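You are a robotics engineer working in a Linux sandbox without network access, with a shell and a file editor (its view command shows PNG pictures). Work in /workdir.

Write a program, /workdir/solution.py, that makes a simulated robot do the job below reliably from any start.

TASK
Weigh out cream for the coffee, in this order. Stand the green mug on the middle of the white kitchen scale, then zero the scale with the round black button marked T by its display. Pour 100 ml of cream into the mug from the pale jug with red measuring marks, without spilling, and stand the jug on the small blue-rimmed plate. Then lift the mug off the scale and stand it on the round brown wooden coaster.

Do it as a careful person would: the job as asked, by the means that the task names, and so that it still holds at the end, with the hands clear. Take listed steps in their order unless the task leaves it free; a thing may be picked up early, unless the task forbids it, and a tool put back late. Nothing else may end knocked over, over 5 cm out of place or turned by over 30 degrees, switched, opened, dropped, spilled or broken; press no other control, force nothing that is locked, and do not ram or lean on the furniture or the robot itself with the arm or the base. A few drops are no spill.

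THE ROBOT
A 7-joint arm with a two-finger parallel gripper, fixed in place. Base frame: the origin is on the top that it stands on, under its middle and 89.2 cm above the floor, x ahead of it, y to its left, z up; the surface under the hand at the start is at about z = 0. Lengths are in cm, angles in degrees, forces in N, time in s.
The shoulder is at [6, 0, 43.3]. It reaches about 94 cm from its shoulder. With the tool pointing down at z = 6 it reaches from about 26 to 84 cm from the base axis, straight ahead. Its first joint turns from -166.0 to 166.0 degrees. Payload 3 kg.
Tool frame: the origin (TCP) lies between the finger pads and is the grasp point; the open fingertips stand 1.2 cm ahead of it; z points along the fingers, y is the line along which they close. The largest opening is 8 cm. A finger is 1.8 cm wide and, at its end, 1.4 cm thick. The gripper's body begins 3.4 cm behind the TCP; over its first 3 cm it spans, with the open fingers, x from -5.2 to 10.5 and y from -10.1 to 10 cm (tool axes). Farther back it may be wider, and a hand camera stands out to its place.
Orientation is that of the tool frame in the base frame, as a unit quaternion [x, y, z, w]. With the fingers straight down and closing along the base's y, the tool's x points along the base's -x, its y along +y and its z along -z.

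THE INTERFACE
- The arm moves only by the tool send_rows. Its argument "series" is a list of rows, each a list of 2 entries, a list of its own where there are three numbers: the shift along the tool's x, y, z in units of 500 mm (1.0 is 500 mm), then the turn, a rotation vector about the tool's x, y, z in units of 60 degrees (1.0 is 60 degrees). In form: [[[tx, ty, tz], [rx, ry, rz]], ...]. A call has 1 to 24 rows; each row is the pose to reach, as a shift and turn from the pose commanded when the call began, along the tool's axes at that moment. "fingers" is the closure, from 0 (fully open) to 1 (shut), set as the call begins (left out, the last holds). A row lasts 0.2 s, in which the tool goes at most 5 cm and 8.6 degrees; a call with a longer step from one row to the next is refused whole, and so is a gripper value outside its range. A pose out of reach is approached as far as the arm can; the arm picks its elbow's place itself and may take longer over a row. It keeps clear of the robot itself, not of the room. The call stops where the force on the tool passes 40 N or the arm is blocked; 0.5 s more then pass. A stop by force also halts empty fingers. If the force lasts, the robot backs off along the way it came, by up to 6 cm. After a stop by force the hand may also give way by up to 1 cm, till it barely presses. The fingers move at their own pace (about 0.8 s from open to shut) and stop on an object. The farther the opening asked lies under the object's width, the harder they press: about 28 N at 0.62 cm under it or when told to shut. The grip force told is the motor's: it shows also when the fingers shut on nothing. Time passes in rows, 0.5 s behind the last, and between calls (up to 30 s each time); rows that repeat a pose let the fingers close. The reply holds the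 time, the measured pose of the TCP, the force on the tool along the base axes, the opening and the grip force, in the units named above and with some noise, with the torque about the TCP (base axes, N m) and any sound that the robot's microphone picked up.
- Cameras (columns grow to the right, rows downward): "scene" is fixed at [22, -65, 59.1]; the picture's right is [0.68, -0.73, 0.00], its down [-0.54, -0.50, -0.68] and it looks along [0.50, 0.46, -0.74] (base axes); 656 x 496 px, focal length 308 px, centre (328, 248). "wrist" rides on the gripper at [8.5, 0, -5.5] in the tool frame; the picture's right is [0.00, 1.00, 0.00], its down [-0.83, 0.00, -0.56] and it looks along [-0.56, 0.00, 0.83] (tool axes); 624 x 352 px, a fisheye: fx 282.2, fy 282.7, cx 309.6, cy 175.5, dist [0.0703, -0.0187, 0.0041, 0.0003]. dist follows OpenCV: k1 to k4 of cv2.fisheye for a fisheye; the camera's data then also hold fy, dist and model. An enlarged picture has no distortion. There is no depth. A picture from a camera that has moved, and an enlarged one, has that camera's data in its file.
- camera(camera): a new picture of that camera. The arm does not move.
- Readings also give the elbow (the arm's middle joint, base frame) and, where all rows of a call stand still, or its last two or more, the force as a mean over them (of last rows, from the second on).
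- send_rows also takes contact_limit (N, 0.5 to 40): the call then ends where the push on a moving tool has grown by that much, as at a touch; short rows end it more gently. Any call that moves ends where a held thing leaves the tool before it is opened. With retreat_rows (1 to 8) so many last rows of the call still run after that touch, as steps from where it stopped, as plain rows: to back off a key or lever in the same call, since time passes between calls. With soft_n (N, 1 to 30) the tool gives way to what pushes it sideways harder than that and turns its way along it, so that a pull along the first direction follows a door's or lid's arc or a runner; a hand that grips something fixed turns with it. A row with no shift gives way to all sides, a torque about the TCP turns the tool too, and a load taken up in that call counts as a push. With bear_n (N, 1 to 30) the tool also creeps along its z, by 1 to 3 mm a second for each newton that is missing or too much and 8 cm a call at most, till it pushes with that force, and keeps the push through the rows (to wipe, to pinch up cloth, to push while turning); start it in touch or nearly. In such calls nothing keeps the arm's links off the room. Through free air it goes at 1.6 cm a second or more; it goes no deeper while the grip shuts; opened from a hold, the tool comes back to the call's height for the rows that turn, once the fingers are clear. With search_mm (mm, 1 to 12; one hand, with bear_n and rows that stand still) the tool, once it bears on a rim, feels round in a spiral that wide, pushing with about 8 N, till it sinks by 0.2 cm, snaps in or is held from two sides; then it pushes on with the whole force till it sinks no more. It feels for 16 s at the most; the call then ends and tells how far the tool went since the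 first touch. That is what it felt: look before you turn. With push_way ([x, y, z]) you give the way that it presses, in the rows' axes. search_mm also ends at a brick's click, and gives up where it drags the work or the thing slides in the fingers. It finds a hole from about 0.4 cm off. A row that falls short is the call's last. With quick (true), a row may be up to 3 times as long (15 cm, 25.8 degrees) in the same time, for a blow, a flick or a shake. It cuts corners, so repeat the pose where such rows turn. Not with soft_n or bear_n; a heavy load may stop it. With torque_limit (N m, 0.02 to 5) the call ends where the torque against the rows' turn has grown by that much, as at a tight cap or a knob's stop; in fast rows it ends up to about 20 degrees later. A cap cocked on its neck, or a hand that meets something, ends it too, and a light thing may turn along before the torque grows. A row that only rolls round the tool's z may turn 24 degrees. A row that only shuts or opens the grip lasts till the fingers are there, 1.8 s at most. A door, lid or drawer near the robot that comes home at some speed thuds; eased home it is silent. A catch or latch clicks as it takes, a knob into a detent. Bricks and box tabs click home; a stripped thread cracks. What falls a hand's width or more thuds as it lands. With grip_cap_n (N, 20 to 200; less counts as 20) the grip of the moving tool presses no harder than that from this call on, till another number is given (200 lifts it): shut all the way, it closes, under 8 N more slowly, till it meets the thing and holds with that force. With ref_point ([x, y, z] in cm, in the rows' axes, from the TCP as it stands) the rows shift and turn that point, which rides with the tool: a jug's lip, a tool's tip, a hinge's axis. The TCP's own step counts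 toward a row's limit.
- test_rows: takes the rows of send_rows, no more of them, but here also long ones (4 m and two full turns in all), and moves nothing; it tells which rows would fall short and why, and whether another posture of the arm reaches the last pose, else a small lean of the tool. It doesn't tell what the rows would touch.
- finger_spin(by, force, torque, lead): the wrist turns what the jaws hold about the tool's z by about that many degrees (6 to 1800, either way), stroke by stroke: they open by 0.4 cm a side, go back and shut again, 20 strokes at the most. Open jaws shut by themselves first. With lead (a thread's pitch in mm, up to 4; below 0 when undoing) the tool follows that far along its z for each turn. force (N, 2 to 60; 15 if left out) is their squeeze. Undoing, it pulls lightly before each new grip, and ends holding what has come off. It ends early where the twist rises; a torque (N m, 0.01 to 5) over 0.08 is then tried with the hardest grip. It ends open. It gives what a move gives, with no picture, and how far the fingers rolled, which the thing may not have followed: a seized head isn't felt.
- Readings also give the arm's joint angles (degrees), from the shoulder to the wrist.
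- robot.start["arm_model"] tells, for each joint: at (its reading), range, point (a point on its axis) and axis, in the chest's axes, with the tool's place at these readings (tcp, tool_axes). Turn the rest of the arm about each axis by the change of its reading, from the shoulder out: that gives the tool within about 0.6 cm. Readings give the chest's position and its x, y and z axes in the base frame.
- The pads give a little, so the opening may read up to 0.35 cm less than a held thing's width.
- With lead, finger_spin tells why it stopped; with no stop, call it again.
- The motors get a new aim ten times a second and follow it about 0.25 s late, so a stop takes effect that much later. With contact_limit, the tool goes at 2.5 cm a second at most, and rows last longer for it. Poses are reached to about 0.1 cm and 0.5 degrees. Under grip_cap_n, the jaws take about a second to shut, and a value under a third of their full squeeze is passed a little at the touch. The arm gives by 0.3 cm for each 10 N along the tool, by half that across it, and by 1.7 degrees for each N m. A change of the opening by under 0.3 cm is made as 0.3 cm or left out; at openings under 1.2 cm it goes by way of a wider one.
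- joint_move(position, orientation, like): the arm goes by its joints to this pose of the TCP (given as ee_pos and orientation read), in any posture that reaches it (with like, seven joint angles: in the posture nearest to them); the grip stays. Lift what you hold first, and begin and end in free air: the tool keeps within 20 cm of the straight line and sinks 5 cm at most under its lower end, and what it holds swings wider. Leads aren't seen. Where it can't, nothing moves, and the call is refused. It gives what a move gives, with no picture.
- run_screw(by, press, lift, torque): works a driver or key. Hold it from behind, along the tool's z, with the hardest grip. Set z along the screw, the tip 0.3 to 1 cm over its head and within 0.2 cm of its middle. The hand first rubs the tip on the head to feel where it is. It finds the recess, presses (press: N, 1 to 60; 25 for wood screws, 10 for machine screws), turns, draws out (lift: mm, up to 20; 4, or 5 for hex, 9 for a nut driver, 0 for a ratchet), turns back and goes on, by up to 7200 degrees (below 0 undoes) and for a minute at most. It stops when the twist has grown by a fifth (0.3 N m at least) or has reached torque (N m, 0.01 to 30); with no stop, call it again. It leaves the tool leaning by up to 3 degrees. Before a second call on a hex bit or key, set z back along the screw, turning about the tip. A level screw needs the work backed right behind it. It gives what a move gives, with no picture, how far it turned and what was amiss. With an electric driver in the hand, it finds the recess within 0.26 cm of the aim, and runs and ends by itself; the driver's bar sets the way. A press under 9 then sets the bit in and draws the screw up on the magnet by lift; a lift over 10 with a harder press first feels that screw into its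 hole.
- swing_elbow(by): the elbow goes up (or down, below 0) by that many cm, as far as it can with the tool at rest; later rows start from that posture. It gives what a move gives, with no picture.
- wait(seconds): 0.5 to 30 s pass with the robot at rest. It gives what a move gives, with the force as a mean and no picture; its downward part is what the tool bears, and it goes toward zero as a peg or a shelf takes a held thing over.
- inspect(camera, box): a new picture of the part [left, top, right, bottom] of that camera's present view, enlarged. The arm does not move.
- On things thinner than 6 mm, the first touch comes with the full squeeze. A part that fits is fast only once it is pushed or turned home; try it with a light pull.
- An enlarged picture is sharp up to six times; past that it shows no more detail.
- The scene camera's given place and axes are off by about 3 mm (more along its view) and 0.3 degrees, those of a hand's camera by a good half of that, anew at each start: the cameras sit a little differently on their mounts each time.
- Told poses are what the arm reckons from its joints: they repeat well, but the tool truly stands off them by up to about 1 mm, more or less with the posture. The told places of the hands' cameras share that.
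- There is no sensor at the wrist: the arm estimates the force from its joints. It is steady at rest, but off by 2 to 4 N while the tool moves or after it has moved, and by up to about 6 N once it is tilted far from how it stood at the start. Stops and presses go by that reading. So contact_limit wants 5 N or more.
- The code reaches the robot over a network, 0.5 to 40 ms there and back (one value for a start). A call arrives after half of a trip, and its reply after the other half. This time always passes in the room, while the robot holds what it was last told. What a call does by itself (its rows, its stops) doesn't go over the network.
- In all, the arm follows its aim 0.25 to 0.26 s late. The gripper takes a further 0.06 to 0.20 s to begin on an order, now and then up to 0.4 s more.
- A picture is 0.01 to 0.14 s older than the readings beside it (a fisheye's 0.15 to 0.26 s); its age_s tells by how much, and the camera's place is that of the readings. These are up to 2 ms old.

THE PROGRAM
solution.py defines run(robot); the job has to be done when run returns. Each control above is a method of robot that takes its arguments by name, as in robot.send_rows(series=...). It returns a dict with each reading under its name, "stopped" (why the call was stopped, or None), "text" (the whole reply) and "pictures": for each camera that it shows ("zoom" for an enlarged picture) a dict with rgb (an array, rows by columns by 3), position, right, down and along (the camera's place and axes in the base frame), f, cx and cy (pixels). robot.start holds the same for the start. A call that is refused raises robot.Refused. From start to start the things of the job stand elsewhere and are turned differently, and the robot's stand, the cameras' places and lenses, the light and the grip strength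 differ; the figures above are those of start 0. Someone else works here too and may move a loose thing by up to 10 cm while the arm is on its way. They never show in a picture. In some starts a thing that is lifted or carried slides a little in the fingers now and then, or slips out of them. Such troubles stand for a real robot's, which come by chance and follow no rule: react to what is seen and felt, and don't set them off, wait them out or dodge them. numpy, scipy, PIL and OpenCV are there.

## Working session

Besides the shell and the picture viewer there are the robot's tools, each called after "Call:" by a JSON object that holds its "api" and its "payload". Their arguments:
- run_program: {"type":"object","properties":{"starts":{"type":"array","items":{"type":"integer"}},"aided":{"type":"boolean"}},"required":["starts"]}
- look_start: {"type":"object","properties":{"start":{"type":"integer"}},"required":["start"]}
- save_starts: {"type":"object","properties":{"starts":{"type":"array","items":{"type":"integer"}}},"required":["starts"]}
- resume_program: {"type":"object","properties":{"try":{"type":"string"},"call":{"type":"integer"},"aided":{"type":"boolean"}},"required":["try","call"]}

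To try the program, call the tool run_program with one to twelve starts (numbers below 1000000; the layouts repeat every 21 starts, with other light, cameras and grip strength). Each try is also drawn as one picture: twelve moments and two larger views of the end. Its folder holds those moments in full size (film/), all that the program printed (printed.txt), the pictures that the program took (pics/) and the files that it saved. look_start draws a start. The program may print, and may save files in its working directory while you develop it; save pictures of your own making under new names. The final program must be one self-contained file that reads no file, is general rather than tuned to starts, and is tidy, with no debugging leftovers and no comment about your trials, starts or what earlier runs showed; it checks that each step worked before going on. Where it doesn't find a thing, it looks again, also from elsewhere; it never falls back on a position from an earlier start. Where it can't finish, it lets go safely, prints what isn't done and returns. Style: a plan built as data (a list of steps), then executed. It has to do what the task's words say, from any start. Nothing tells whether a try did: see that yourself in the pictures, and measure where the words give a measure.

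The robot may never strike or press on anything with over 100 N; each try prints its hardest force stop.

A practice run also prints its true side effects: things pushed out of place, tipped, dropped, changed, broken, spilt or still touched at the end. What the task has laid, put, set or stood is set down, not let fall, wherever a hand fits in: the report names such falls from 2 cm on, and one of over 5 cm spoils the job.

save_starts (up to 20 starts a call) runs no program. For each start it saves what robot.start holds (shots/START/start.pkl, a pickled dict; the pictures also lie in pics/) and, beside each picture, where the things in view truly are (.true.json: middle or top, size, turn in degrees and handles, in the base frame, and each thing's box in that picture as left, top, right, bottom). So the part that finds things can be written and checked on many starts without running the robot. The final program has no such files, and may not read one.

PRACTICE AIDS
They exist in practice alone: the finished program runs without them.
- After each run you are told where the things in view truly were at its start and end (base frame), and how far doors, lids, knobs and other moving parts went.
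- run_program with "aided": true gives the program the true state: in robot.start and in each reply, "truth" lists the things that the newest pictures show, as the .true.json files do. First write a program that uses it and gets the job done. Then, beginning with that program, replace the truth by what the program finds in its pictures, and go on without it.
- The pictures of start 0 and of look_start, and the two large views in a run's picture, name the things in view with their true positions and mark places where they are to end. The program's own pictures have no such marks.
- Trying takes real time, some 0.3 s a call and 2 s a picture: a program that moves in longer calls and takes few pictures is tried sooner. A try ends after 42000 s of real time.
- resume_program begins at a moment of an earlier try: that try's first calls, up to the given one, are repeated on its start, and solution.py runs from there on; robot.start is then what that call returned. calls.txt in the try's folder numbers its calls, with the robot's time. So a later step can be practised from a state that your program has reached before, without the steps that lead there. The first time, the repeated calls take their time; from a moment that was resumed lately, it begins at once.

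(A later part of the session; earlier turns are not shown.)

View /workdir/dev/ov0.png

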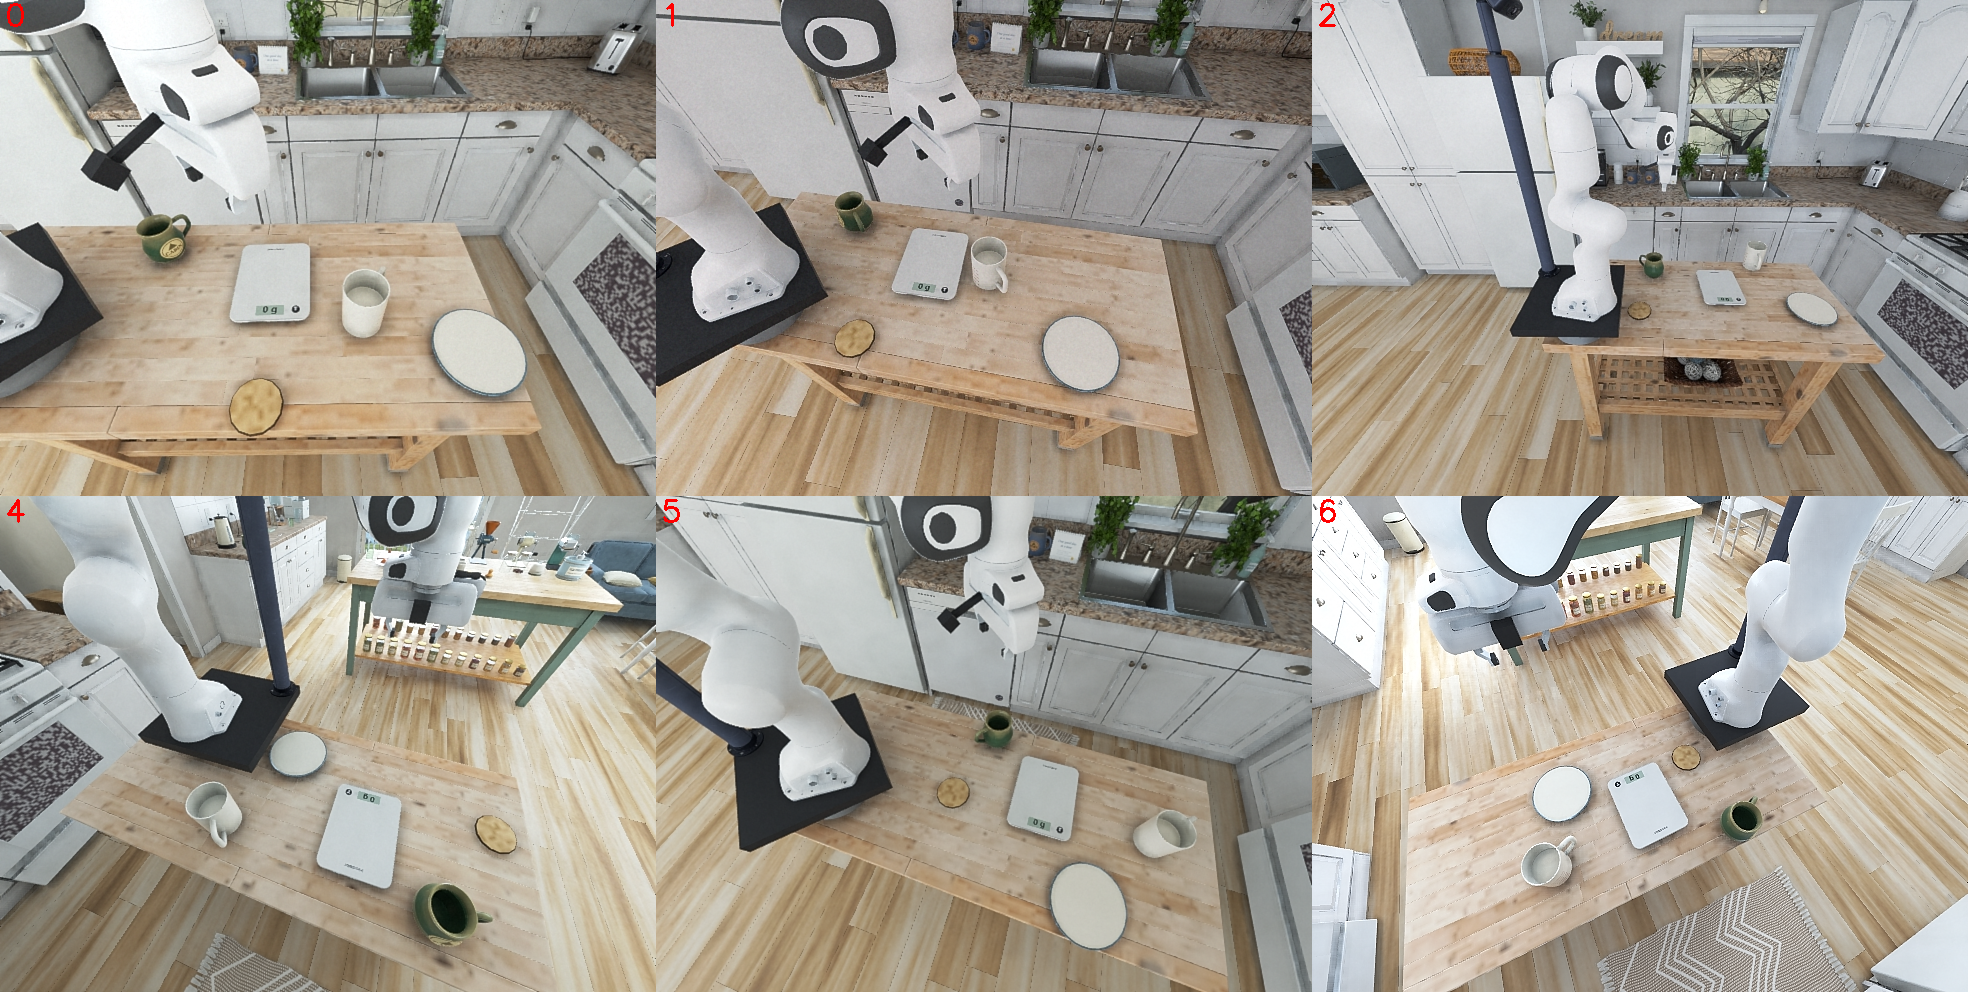

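View /workdir/dev/ov1.png

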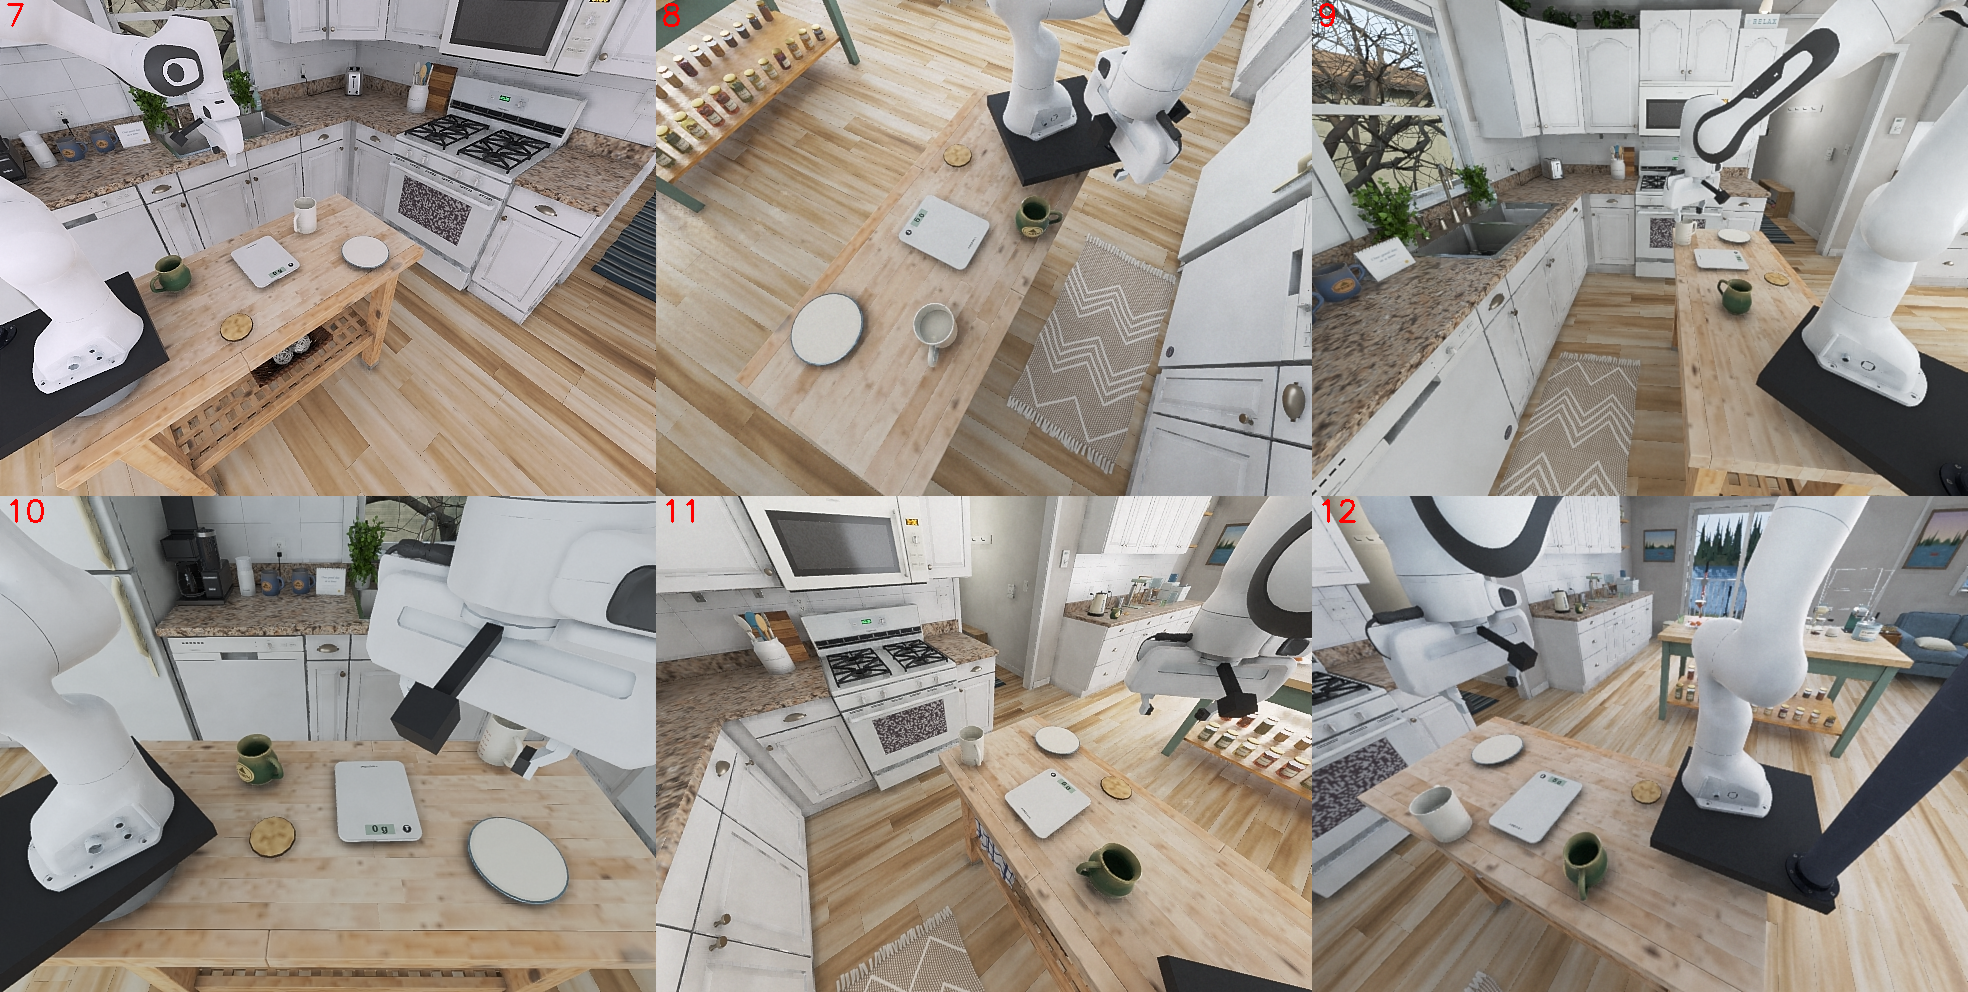

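View /workdir/dev/ov2.png

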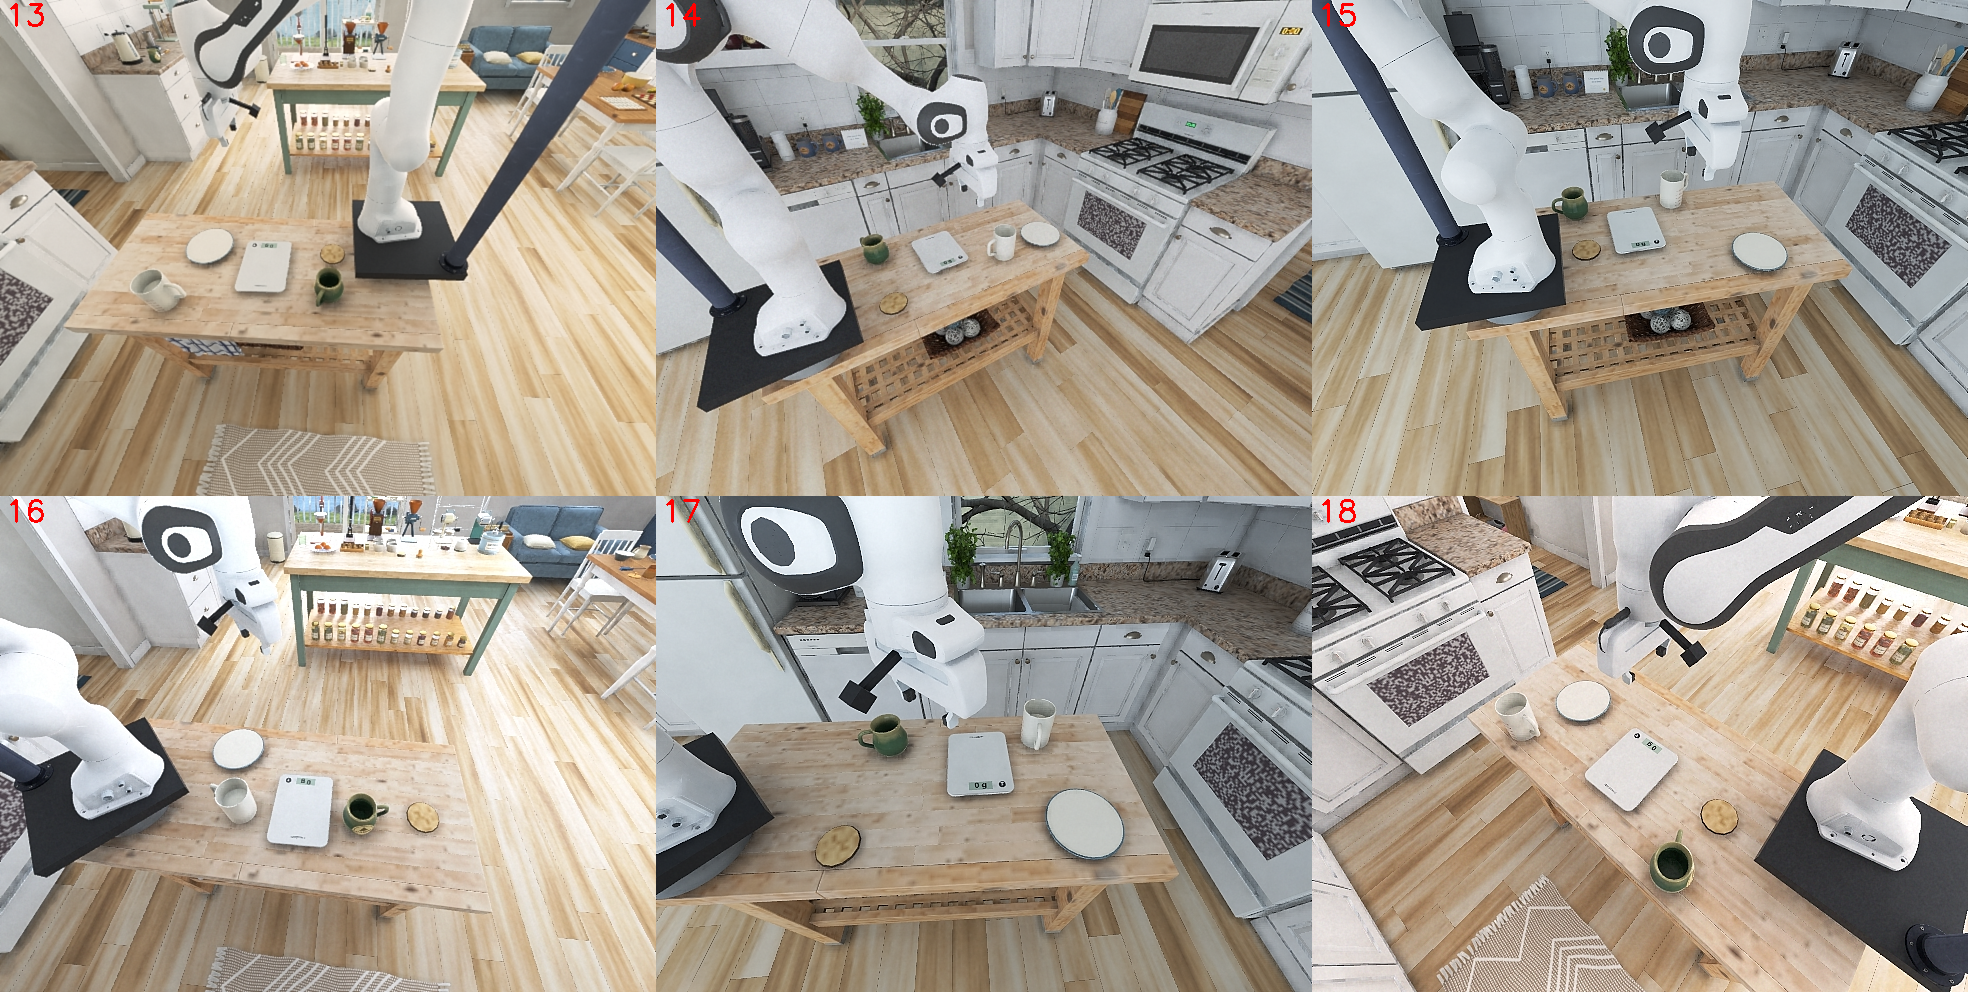

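View /workdir/dev/ov3.png

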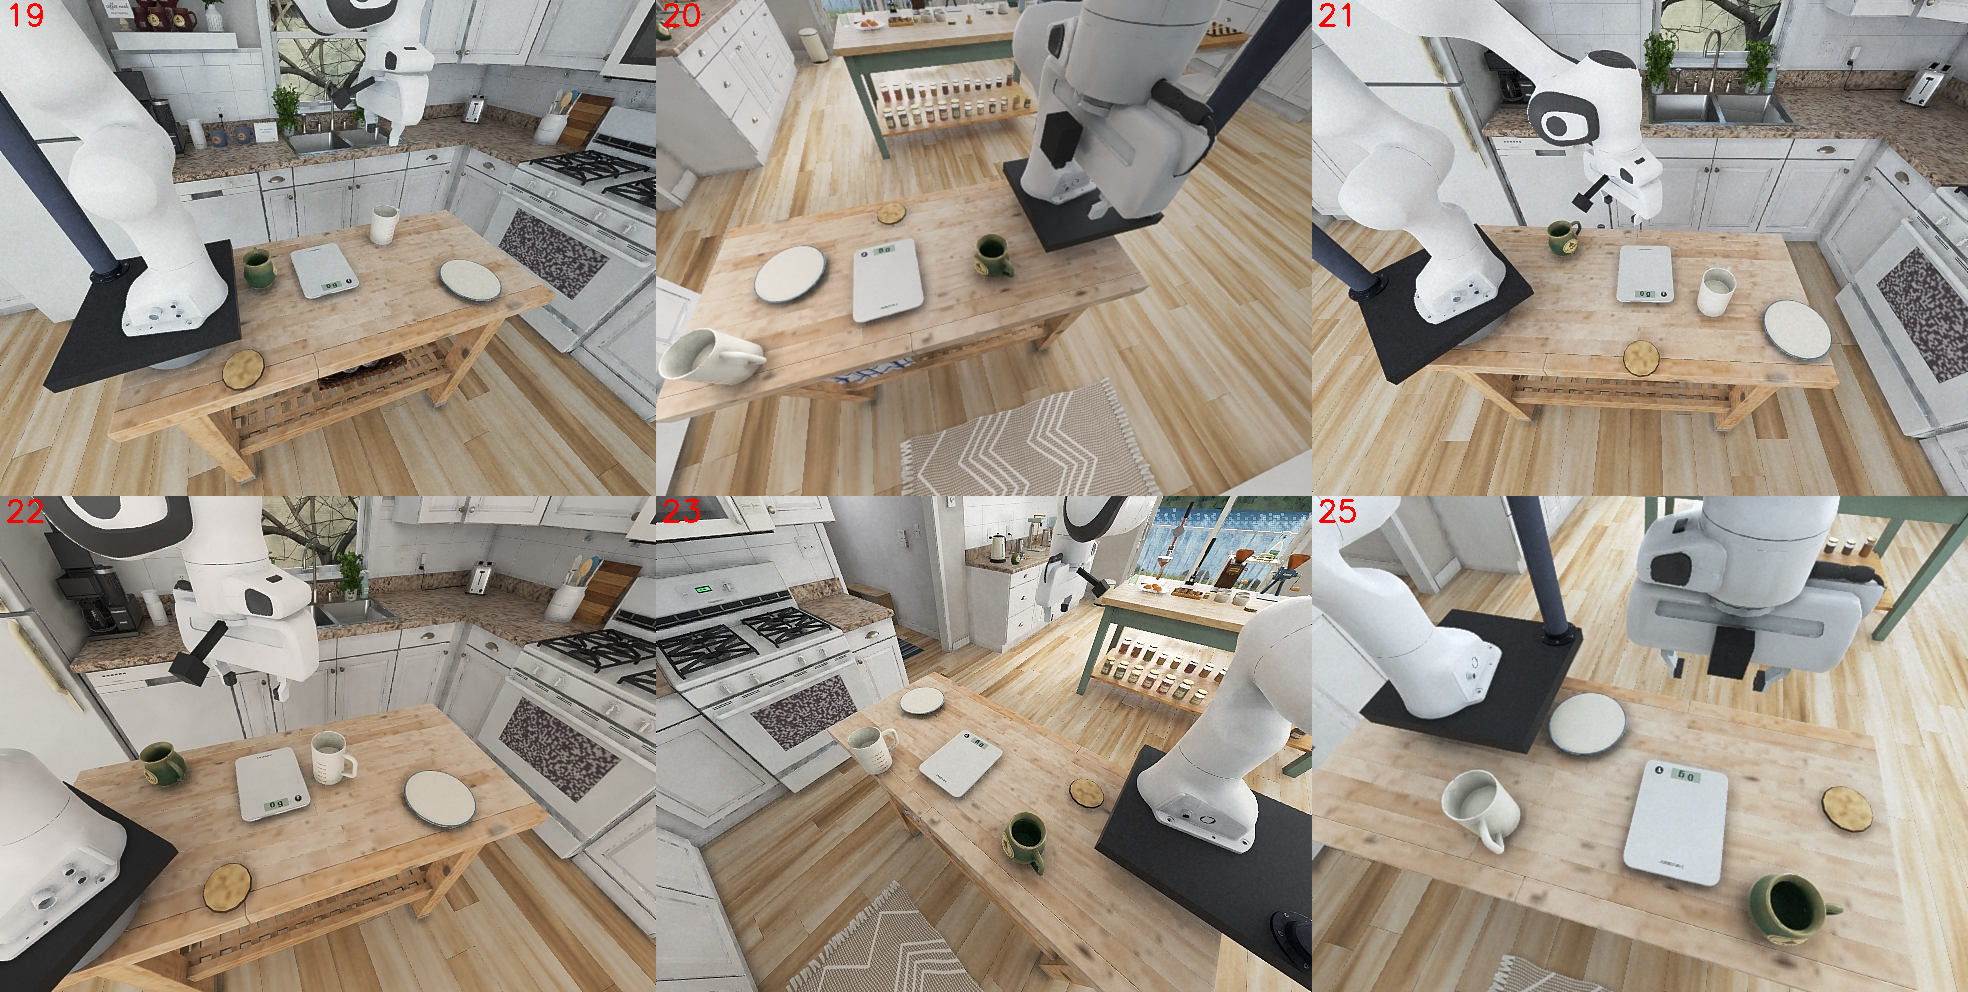

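```bash
cd /workdir; cat > dev/base.py <<'E'
import numpy as np, cv2, pickle, time
from scipy.spatial.transform import Rotation as Rot, Slerp
def unit(v):
    v=np.asarray(v,float); return v/np.linalg.norm(v)
def frame(z,xhint):
    z=unit(z); x=np.asarray(xhint,float); x=unit(x-z*(x@z)); return np.column_stack([x,np.cross(z,x),z])
def project(c,P):
    P=np.asarray(P,float); d=P-c['position']
    x,y,z=d@c['right'],d@c['down'],d@c['along']
    if c.get('model')=='fisheye':
        r=np.hypot(x,y); th=np.arctan2(r,z); k=c['dist']; t2=th*th
        td=th*(1+t2*(k[0]+t2*(k[1]+t2*(k[2]+t2*k[3])))); s=td/np.maximum(r,1e-9)
        return np.stack([c['cx']+c['f']*x*s,c['cy']+c['fy']*y*s],-1)
    return np.stack([c['cx']+c['f']*x/z,c['cy']+c.get('fy',c['f'])*y/z],-1)
class A:
    def __init__(s,robot):
        s.r=robot; s.take(robot.start); s.log=[]
    def take(s,r):
        if 'ee_pos' in r:
            s.p=np.array(r['ee_pos'],float); s.R=Rot.from_quat(r['orientation']).as_matrix(); s.last=r
        return r
    def go(s,p,R=None,step=4.5,deg=8,**kw):
        R=s.R if R is None else R
        for _ in range(6):
            d=s.R.T@(np.asarray(p)-s.p); w=Rot.from_matrix(s.R.T@R).as_rotvec(degrees=True)
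            n=max(1,int(np.ceil(max(np.linalg.norm(d)/step,np.linalg.norm(w)/deg))))
            rows=[[list(d*k/n/50),list(w*k/n/60)] for k in range(1,min(n,24)+1)]
            r=s.take(s.r.send_rows(series=rows,**kw))
            if n<=24 or r['stopped']: break
        if r['stopped']: print('stopped',r['stopped'])
        return r
    def jgo(s,p,R,**kw):
        return s.take(s.r.joint_move(position=list(map(float,p)),orientation=list(Rot.from_matrix(R).as_quat()),**kw))
    def zoom(s,cam,c,P,half,tag=''):
        u=project(c,P); 
        r=s.r.inspect(camera=cam,box=[int(u[0]-half),int(u[1]-half),int(u[0]+half),int(u[1]+half)])
        z=r['pictures']['zoom']; s.log.append((tag,z,r.get('truth'))); return z
    def cam(s,cam,tag=''):
        r=s.r.camera(camera=cam); z=r['pictures'][cam]; s.log.append((tag,z,r.get('truth'))); return z
    def save(s): pickle.dump(s.log,open('log.pkl','wb'))
def look_pose(target,az,el,dist):
    """tool pose whose camera looks at target from azimuth az (direction from target to camera), elevation el"""
    az,el=np.radians([az,el]); v=np.array([np.cos(az)*np.cos(el),np.sin(az)*np.cos(el),np.sin(el)])
    along=-v; right=np.array([-np.sin(az),np.cos(az),0.])*-1
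    right=unit(np.cross(along,[0,0,1.]))*-1
    down=np.cross(along,right)
    C=np.column_stack([right,down,along])
    T=np.column_stack([[0,1,0],[-.8261,0,-.5636],[-.5636,0,.8261]])
    R=C@T.T
    return np.asarray(target)+v*dist-R@np.array([8.5,0,-5.5]),R
E
cat > dev/e1.py <<'E'
def run(robot):
    a=A(robot)
    print(robot.start['truth'])
    T={t['name']:t for t in (robot.start['truth']['things'] if isinstance(robot.start['truth'],dict) else robot.start['truth'])}
    sc=robot.start['pictures']['scene']
    for n,h in [('green mug',45),('pitcher of cream',50),('kitchen scale',55),('used side plate',60),('birch coaster',45)]:
        t0=time.time()
        z=a.zoom('scene',sc,T[n]['centre'],h,n); print(n,{k:(v if k!='rgb' else v.shape) for k,v in z.items()})
    r=robot.inspect(camera='scene',box=[250,295,310,325]); print(r['text'],r.keys(),r['pictures']['zoom']['rgb'].shape)
    for n in ['green mug','pitcher of cream']:
        c=np.array(T[n]['centre'])
        for az,el,d in [(180,80,32),(180,50,32),(130,45,32),(230,45,32)]:
            p,R=look_pose(c,az,el,d)
            print(p,R)
            try:
                r=a.go(p,R); print(r['text'],list(r['pictures']))
                w=a.cam('wrist',n); z=a.zoom('wrist',w,c,85,n); print({k:(v if k!='rgb' else v.shape) for k,v in z.items()})
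            except robot.Refused as e: print('ref',e)
    a.save()
E
cat dev/base.py dev/e1.py > solution.py; python3 -c "
import sys; sys.path.insert(0,'dev')
from base import *
print(look_pose([50,0,0],180,55.7,30))"
```

```text
(array([4.15942540e+01, 1.02940699e-15, 1.92822008e+01]), array([[-1.00004308e+00,  1.22464680e-16, -6.01297505e-05],
       [ 1.22469956e-16,  1.00000000e+00,  7.36377065e-21],
       [ 6.01297505e-05,  0.00000000e+00, -1.00004308e+00]]))
```

Call:
{"api": "run_program", "payload": {"starts": [0], "aided": true}}

```text
start 0: the program ran to its end; ended at 17 s after 30 calls; force stops 0; side effects: none; picture: runs/003_start0/film.png
truly, at the start (base frame, cm): green mug middle [34.5, 0.9, 4.9], turned 5.0 degrees; kitchen scale pan top [46.2, -24.8, 1.8], turned -45.0 degrees; kitchen scale tare button middle [42.7, -36.0, 1.9], slid to -0.0 (shut 0.0, open 0.2); pitcher of cream middle [53.3, -47.1, 6.0], turned 9.0 degrees; used side plate middle [60.9, -68.4, 1.0], turned -137.0 degrees; birch coaster middle [25.2, -44.5, 0.4], turned 52.0 degrees; kitchen scale middle [44.9, -26.1, 0.9], turned -45.0 degrees
truly, at the end (base frame, cm): green mug middle [34.5, 0.9, 4.9], turned 5.0 degrees; kitchen scale pan top [46.2, -24.8, 1.8], turned -45.0 degrees; kitchen scale tare button middle [42.7, -36.0, 1.9], slid to -0.0 (shut 0.0, open 0.2); pitcher of cream middle [53.3, -47.1, 6.0], turned 9.0 degrees; used side plate middle [60.9, -68.4, 1.0], turned -137.0 degrees; birch coaster middle [25.2, -44.5, 0.4], turned 52.0 degrees; kitchen scale middle [44.9, -26.1, 0.9], turned -45.0 degrees
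truly, parts that move: kitchen scale tare button slides from 0 (shut) to 2 (open) mm: -0 at the start, -0 to -0 on the way, -0 at the end
0.049]
ft_force: [-0.1, 0.3, 0.0]
moment: [0.02, -0.11, 0.08]
finger_gap: 8.0
finger_force: 0.1
joint angles: [-163.6, -81.2, 90.2, 114.7, 87.7, 86.6, -98.4]
elbow: [38.32, 0.91, 48.11]
joints allow a turn about the tool's z of: [210.0, -110.0]
chest position: [0.01, -0.01, 43.3]
chest axes: [[1.0, -0.0001, 0.0], [0.0001, 1.0, 0.0], [0.0, 0.0, 1.0]]
stops so far: 1 []
{'position': array([ 32.73, -47.06,  30.59]), 'right': array([ 7.0e-04,  1.0e+00, -5.2e-03]), 'down': array([0.7677, 0.0027, 0.6408]), 'along': array([ 0.6408, -0.0044, -0.7677]), 'f': 985.7, 'cx': 310.3, 'cy': 313.8, 'age_s': 0.182, 'rgb': (624, 624, 3)}
[ 44.78057781 -36.946948    24.80048439] [[-0.63164572  0.76604444  0.11931136]
 [ 0.75276605  0.64278761 -0.14218975]
 [-0.18561553  0.         -0.98266629]]
time_s: 15.4
ee_pos: [44.84, -36.94, 24.8]
orientation: [0.422, 0.902, -0.038, 0.082]
ft_force: [-0.5, -1.2, 0.0]
moment: [0.02, -0.13, 0.04]
finger_gap: 8.0
finger_force: 0.1
joint angles: [-141.5, -80.6, 92.0, 130.3, 91.2, 74.6, -42.6]
elbow: [35.6, 13.0, 48.2]
joints allow a turn about the tool's z of: [160.0, -160.0]
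chest position: [0.01, -0.01, 43.3]
chest axes: [[1.0, 0.0001, 0.0], [-0.0001, 1.0, 0.0], [0.0, 0.0, 1.0]]
stops so far: 1 []
{'position': array([ 38.84, -29.75,  28.66]), 'right': array([7.665e-01, 6.422e-01, 2.000e-04]), 'down': array([ 0.4567, -0.5453,  0.7029]), 'along': array([ 0.4515, -0.5387, -0.7113]), 'f': 985.7, 'cx': 314.2, 'cy': 309.9, 'age_s': 0.173, 'rgb': (624, 624, 3)}
[ 44.78057781 -57.253052    24.80048439] [[-0.63164572 -0.76604444  0.11931136]
 [-0.75276605  0.64278761  0.14218975]
 [-0.18561553  0.         -0.98266629]]
time_s: 17.4
ee_pos: [44.86, -46.97, 24.84]
orientation: [0.0, 0.996, -0.002, 0.092]
ft_force: [-0.1, -0.2, -0.4]
moment: [0.15, -0.03, -0.02]
finger_gap: 8.0
finger_force: 0.3
joint angles: [-163.7, -87.0, 89.0, 113.3, 97.4, 90.8, -96.9]
elbow: [38.6, 0.88, 45.1]
out of reach, approached as far as the arm can: row 7 (row 7: joint 1 at its end (1 is at the shoulder); short by 0.9 cm and 4.0 degrees)
joints allow a turn about the tool's z of: [210.0, -110.0]
chest position: [0.01, -0.01, 43.3]
chest axes: [[1.0, -0.0001, 0.0], [0.0001, 1.0, 0.0], [0.0, 0.0, 1.0]]
stops so far: 1 []
{'position': array([ 35.48, -46.98,  28.69]), 'right': array([ 8.0e-04,  1.0e+00, -3.3e-03]), 'down': array([0.7084, 0.0017, 0.7058]), 'along': array([ 0.7058, -0.0029, -0.7084]), 'f': 961.2, 'cx': 314.2, 'cy': 438.3, 'age_s': 0.195, 'rgb': (624, 624, 3)}
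```

```bash
cd /workdir; ls runs/003_start0 runs/003_start0/pics | head -80; cat runs/003_start0/calls.txt; head -c 7000 runs/003_start0/printed.txt
```

```text
runs/003_start0:
calls.txt
film
film.png
log.pkl
pics
printed.txt
solution.py

runs/003_start0/pics:
000_scene.json
000_scene.png
000_wrist.json
000_wrist.png
001_zoom.json
001_zoom.png
002_zoom.json
002_zoom.png
003_zoom.json
003_zoom.png
004_zoom.json
004_zoom.png
005_zoom.json
005_zoom.png
006_zoom.json
006_zoom.png
008_wrist.json
008_wrist.png
009_zoom.json
009_zoom.png
011_wrist.json
011_wrist.png
012_zoom.json
012_zoom.png
015_wrist.json
015_wrist.png
016_zoom.json
016_zoom.png
018_wrist.json
018_wrist.png
019_zoom.json
019_zoom.png
021_wrist.json
021_wrist.png
022_zoom.json
022_zoom.png
025_wrist.json
025_wrist.png
026_zoom.json
026_zoom.png
028_wrist.json
028_wrist.png
029_zoom.json
029_zoom.png
031_wrist.json
031_wrist.png
032_zoom.json
032_zoom.png
1 0.0 s inspect
2 0.1 s inspect
3 0.1 s inspect
4 0.1 s inspect
5 0.1 s inspect
6 0.2 s inspect
7 3.0 s send_rows
8 3.1 s camera
9 3.1 s inspect
10 4.6 s send_rows
11 4.6 s camera
12 4.6 s inspect
13 7.8 s send_rows
14 7.8 s camera
15 7.8 s inspect
16 8.6 s send_rows
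17 8.6 s camera
18 8.6 s inspect
19 11.7 s send_rows
20 11.7 s camera
21 11.8 s inspect
22 13.3 s send_rows
23 13.3 s camera
24 13.3 s inspect
25 15.4 s send_rows
26 15.5 s camera
27 15.5 s inspect
28 17.4 s send_rows
29 17.4 s camera
30 17.5 s inspect
[{'name': 'green mug', 'centre': [34.5, 0.9, 4.9], 'size': [13.1, 9.1, 9.9], 'yaw': 5.0, 'tilt': 0, 'foot_top_z': [0.0, 9.9], 'handles': [[40.2, 1.4, 6.0]]}, {'name': 'kitchen scale pan', 'top': [46.2, -24.8, 1.8], 'size': [14.6, 14.0], 'yaw': -45.0}, {'name': 'kitchen scale tare button', 'centre': [42.7, -36.0, 1.9], 'handles': [[42.7, -36.0, 2.1]], 'moves': 'slides', 'axis': [0.0, 0.0, -1.0], 'now': -0.0, 'shut_open': [0.0, 0.2]}, {'name': 'pitcher of cream', 'centre': [53.3, -47.1, 6.0], 'size': [13.2, 8.4, 12.0], 'yaw': 9.0, 'tilt': 0, 'foot_top_z': [0.0, 12.0], 'handles': [[59.0, -46.1, 6.0]]}, {'name': 'used side plate', 'centre': [60.9, -68.4, 1.0], 'size': [17.6, 17.6, 2.0], 'yaw': -137.0, 'tilt': 0, 'foot_top_z': [0.0, 2.0]}, {'name': 'birch coaster', 'centre': [25.2, -44.5, 0.4], 'size': [9.2, 9.2, 0.8], 'yaw': 52.0, 'tilt': 0, 'foot_top_z': [0.0, 0.8]}, {'name': 'kitchen scale', 'centre': [44.9, -26.1, 0.9], 'size': [17.0, 22.0, 1.8], 'yaw': -45.0, 'tilt': 0, 'foot_top_z': [0.0, 1.8]}]
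green mug {'position': array([ 22. , -65. ,  59.1]), 'right': array([ 0.6832, -0.7303,  0.    ]), 'down': array([-0.5368, -0.5022, -0.6779]), 'along': array([ 0.4951,  0.4631, -0.7351]), 'f': 1697.4, 'cx': 1209.8, 'cy': 319.6, 'age_s': 0.031, 'rgb': (496, 656, 3)}
pitcher of cream {'position': array([ 22. , -65. ,  59.1]), 'right': array([ 0.6832, -0.7303,  0.    ]), 'down': array([-0.5368, -0.5022, -0.6779]), 'along': array([ 0.4951,  0.4631, -0.7351]), 'f': 1527.6, 'cx': 129.6, 'cy': 0.0, 'age_s': 0.028, 'rgb': (496, 656, 3)}
kitchen scale {'position': array([ 22. , -65. ,  59.1]), 'right': array([ 0.6832, -0.7303,  0.    ]), 'down': array([-0.5368, -0.5022, -0.6779]), 'along': array([ 0.4951,  0.4631, -0.7351]), 'f': 1388.8, 'cx': 576.0, 'cy': 103.7, 'age_s': 0.048, 'rgb': (496, 656, 3)}
used side plate {'position': array([ 22. , -65. ,  59.1]), 'right': array([ 0.6832, -0.7303,  0.    ]), 'down': array([-0.5368, -0.5022, -0.6779]), 'along': array([ 0.4951,  0.4631, -0.7351]), 'f': 1273.0, 'cx': -283.7, 'cy': -177.7, 'age_s': 0.044, 'rgb': (496, 656, 3)}
birch coaster {'position': array([ 22. , -65. ,  59.1]), 'right': array([ 0.6832, -0.7303,  0.    ]), 'down': array([-0.5368, -0.5022, -0.6779]), 'along': array([ 0.4951,  0.4631, -0.7351]), 'f': 1697.4, 'cx': 730.3, 'cy': -617.2, 'age_s': 0.031, 'rgb': (496, 656, 3)}
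10.93 times; it has an f, cx and cy of its own dict_keys(['stopped', 'text', '10.93 times; it has an f, cx and cy of its own', 'truth', 'pictures']) (496, 656, 3)
[34.4265817   0.9        27.90256164] [[-9.11417798e-01  1.22464680e-16 -4.11586890e-01]
 [ 1.11616489e-16  1.00000000e+00  5.04048567e-17]
 [ 4.11586890e-01  0.00000000e+00 -9.11417798e-01]]
time_s: 3.0
ee_pos: [34.46, 1.0, 27.91]
orientation: [0.001, 0.978, -0.002, -0.21]
ft_force: [0.5, -0.2, 0.3]
moment: [0.12, 0.0, -0.07]
finger_gap: 8.0
finger_force: 0.1
joint angles: [-25.0, -18.2, 28.2, 158.8, 9.4, 62.2, -6.0]
elbow: [5.02, 4.81, 75.58]
joints allow a turn about the tool's z of: [170.0, -210.0]
chest position: [0.01, -0.01, 43.3]
chest axes: [[1.0, 0.0, 0.0], [0.0, 1.0, 0.0], [0.0, 0.0, 1.0]] []
{'position': array([28.97,  1.06, 36.43]), 'right': array([ 5.0e-04,  1.0e+00, -4.2e-03]), 'down': array([9.846e-01, 4.000e-04, 1.747e-01]), 'along': array([ 0.1748, -0.0043, -0.9846]), 'f': 984.9, 'cx': 314.0, 'cy': 317.7, 'age_s': 0.172, 'rgb': (624, 624, 3)}
[22.93513707  0.9        24.78409359] [[-9.95104411e-01  1.22464680e-16  9.92641962e-02]
 [ 1.21865143e-16  1.00000000e+00 -1.21563580e-17]
 [-9.92641962e-02  0.00000000e+00 -9.95104411e-01]]
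stopped stopped in row 2: the arm was blocked (arm near the robot's body); the commanded pose is now the measured one
time_s: 4.6
ee_pos: [29.98, 1.25, 27.18]
orientation: [-0.002, 0.995, 0.004, -0.103]
ft_force: [-1.0, -0.1, 0.7]
moment: [0.0, -0.2, -0.1]
finger_gap: 8.0
finger_force: 0.0
joint angles: [-36.1, -44.7, 49.2, 173.0, 38.3, 60.3, -25.8]
elbow: [-5.2, 15.89, 69.49]
joints allow a turn about the tool's z of: [160.0, -190.0]
chest position: [0.01, 0.0, 43.3]
chest axes: [[1.0, -0.0001, 0.0], [0.0001, 1.0, 0.0], [0.0, 0.0, 1.0]]
stops so far: 1
stopped in row 2: the arm was blocked (arm near the robot's body); the commanded pose is now the measured one []
{'position': array([22.77,  1.18, 34.32]), 'right': array([-0.0047,  1.    ,  0.0082]), 'down': array([0.9245, 0.0013, 0.3812]), 'along': array([ 0.3812,  0.0094, -0.9245]), 'f': 983.6, 'cx': 333.3, 'cy': 325.5, 'age_s': 0.188, 'rgb': (624, 624, 3)}
[25.98057781 11.053052   23.70048439] [[-0.63164572  0.76604444  0.11931136]
 [ 0.75276605  0.64278761 -0.14218975]
 [-0.18561553  0.         -0.98266629]]
time_s: 7.8
ee_pos: [29.08, 3.27, 26.42]
orientation: [0.091, 0.994, -0.004, -0.062]
ft_force: [0.6, -1.1, 1.1]
moment: [0.09, -0.05, -0.06]
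finger_gap: 8.0
finger_force: 0.0
joint angles: [-50.3, -93.6, 78.8, 172.8, 74.5, 100.2, -33.5]
elbow: [-8.0, 29.52, 42.9]
out of reach, approached as far as the arm can: row 2 (row 2: the arm would meet the robot's body; short by 0.8 cm and 4.0 degrees)
joints allow a turn about the tool's z of: [150.0, 0.0]
chest position: [0.01, -0.01, 43.3]
chest axes: [[1.0, 0.0, 0.0], [0.0, 1.0, 0.0], [0.0, 0.0, 1.0]]
stops so far: 1 []
{'position': array([21.47,  4.77, 32.92]), 'right': array([ 0.1787,  0.9838, -0.0196]), 'down': array([ 0.8764, -0.1501,  0.4576]), 'along': array([ 0.4471, -0.099 , -0.889 ]), 'f': 980.1, 'cx': 344.9, 'cy': 340.8, 'age_s': 0.194, 'rgb': (624, 624, 3)}
[25.98057781 -9.253052   23.70048439] [[-0.63164572 -0.76604444  0.11931136]
 [-0.75276605  0.64278761  0.14218975]
 [-0.18561553  0.         -0.98266629]]
time_s: 8.6
ee_pos: [28.93, 2.31, 26.25]
orientation: [0.049, 0.997, 0.001, -0.053]
ft_force: [0.5, 0.7, 1.6]
moment: [-0.05, 0.07, -0.05]
finger_gap: 8.0
finger_force: 0.2
joint angles: [-51.8, -98.7, 80.5, 173.8, 77.3, 104.2, -40.9]
elbow: [-7.01, 29.8, 39.9]
out of reach, approached as far as the arm can: row 1 (row 1: joint 2, 4 at its end (1 is at the shoulder); short by 0.7 cm and 3.0 degrees)
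joints allow a turn about the tool's z of: [160.0, -160.0]
chest position: [0.01, -0.01, 43.3]
chest axes: [[1.0, 0.0, 0.0], [0.0, 1.0, 0.0], [0.0, 0.0, 1.0]]
stops so far: 1 []
{'position': array([21.11,  3.08, 32.62]), 'right': array([ 0.0969,  0.9952, -0.0037]), 'down': array([ 0.8779, -0.0838,  0.4715]), 'along': array([ 0.469 , -0.049 , -0.8819]), 'f': 978.1, 'cx': 341.1, 'cy': 352.3, 'age_s': 0.174, 'rgb': (624, 624, 3)}
[ 53.2265817  -47.1         29.00256164] [[-9.11417798e-01  1.22464680e-16 -4.11586890e-01]
 [ 1.11616489e-16  1.00000000e+00  5.04048567e-17]
 [ 4.11586890e-01  0.00000000e+00 -9.11417798e-01]]
time_s: 11.7
ee_pos: [50.8, -42.36, 28.88]
orientation: [0.006, 0.981, 0.0, -0.195]
ft_force: [0.9, 0.2, 1.9]
moment: [0.06, 0.01, 0.05]
finger_gap: 8.0
finger_force: 0.0
joint angles: [-163.7, -80.6, 91.0, 90.5, 58.9, 95.1, -74.2]
elbow: [38.31, 0.8, 48.3]
out of reach, approached as far as the arm can: row 12 (row 12: joint 1
```

View /workdir/runs/003_start0/film.png

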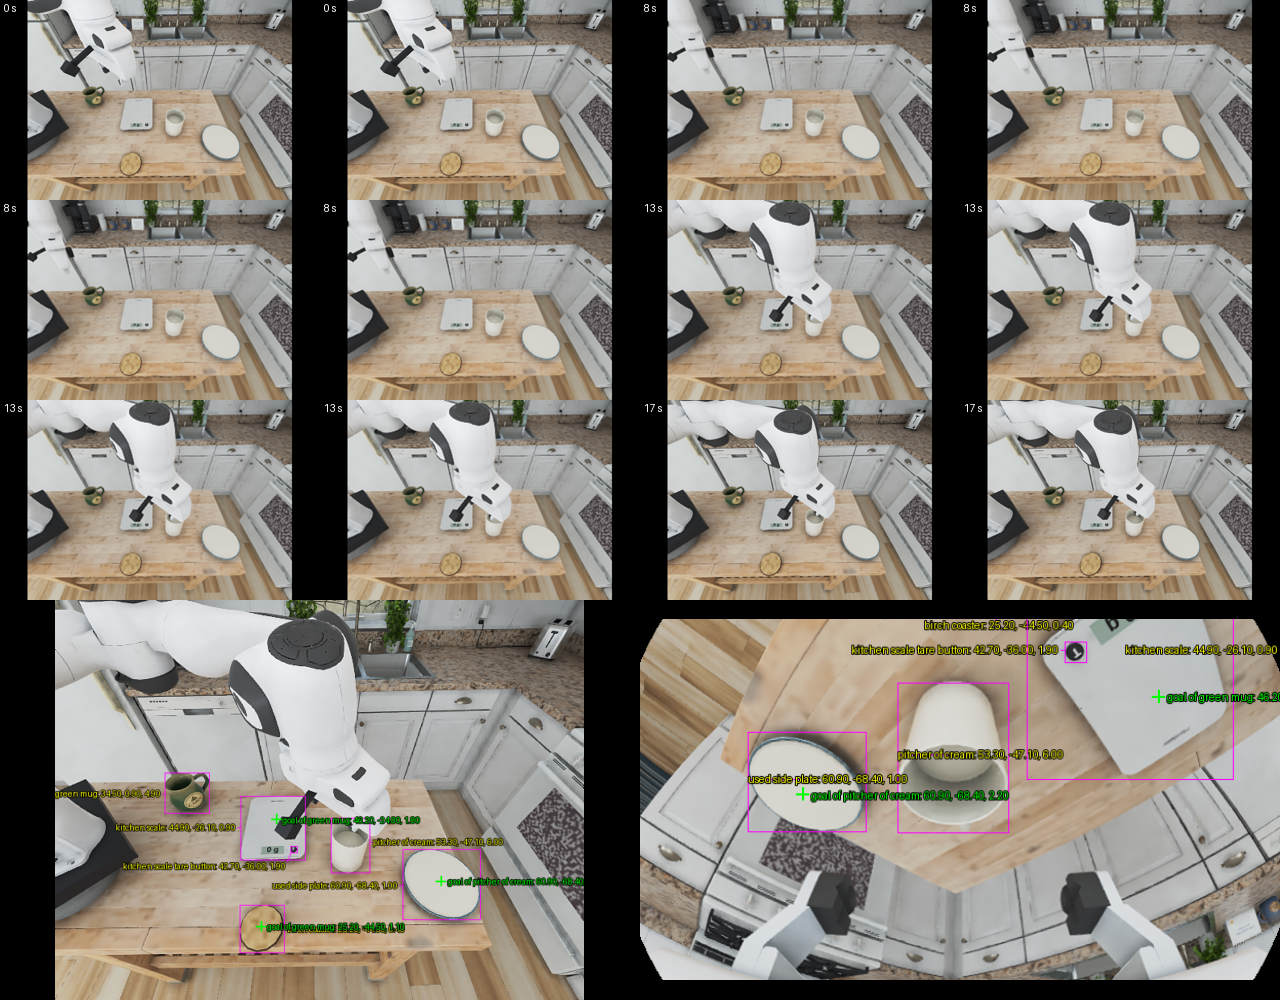

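```bash
cd /workdir; cat > dev/mont.py <<'E'
import sys,cv2,numpy as np
def mont(ims,out,cols=3,size=None,labels=None):
    if size is None: size=(max(i.shape[1] for i in ims),max(i.shape[0] for i in ims))
    g=[]
    for k,i in enumerate(ims):
        s=min(size[0]/i.shape[1],size[1]/i.shape[0]); i=cv2.resize(i,(int(i.shape[1]*s),int(i.shape[0]*s)),interpolation=cv2.INTER_AREA if s<1 else cv2.INTER_CUBIC)
        if i.ndim==2: i=np.dstack([i]*3)
        c=np.zeros((size[1],size[0],3),np.uint8); c[:i.shape[0],:i.shape[1]]=i
        if labels: cv2.putText(c,str(labels[k]),(3,14),0,.5,(0,0,255),1,cv2.LINE_AA)
        g.append(c)
    while len(g)%cols: g.append(g[0]*0)
    cv2.imwrite(out,np.vstack([np.hstack(g[k:k+cols]) for k in range(0,len(g),cols)]))
if __name__=='__main__':
    out,cols,w,h=sys.argv[1],*map(int,sys.argv[2:5]); f=sys.argv[5:]
    mont([cv2.imread(x) for x in f],out,cols,(w,h),[x.split('/')[-1][:-4] for x in f])
E
cd runs/003_start0/pics; python3 ../../../dev/mont.py /workdir/dev/m.png 3 600 454 00[1-6]_zoom.png;  python3 ../../../dev/mont.py /workdir/dev/m2.png 3 560 560 009_zoom.png 012_zoom.png 016_zoom.png 022_zoom.png 026_zoom.png 029_zoom.png
```

```text
(no output)
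```

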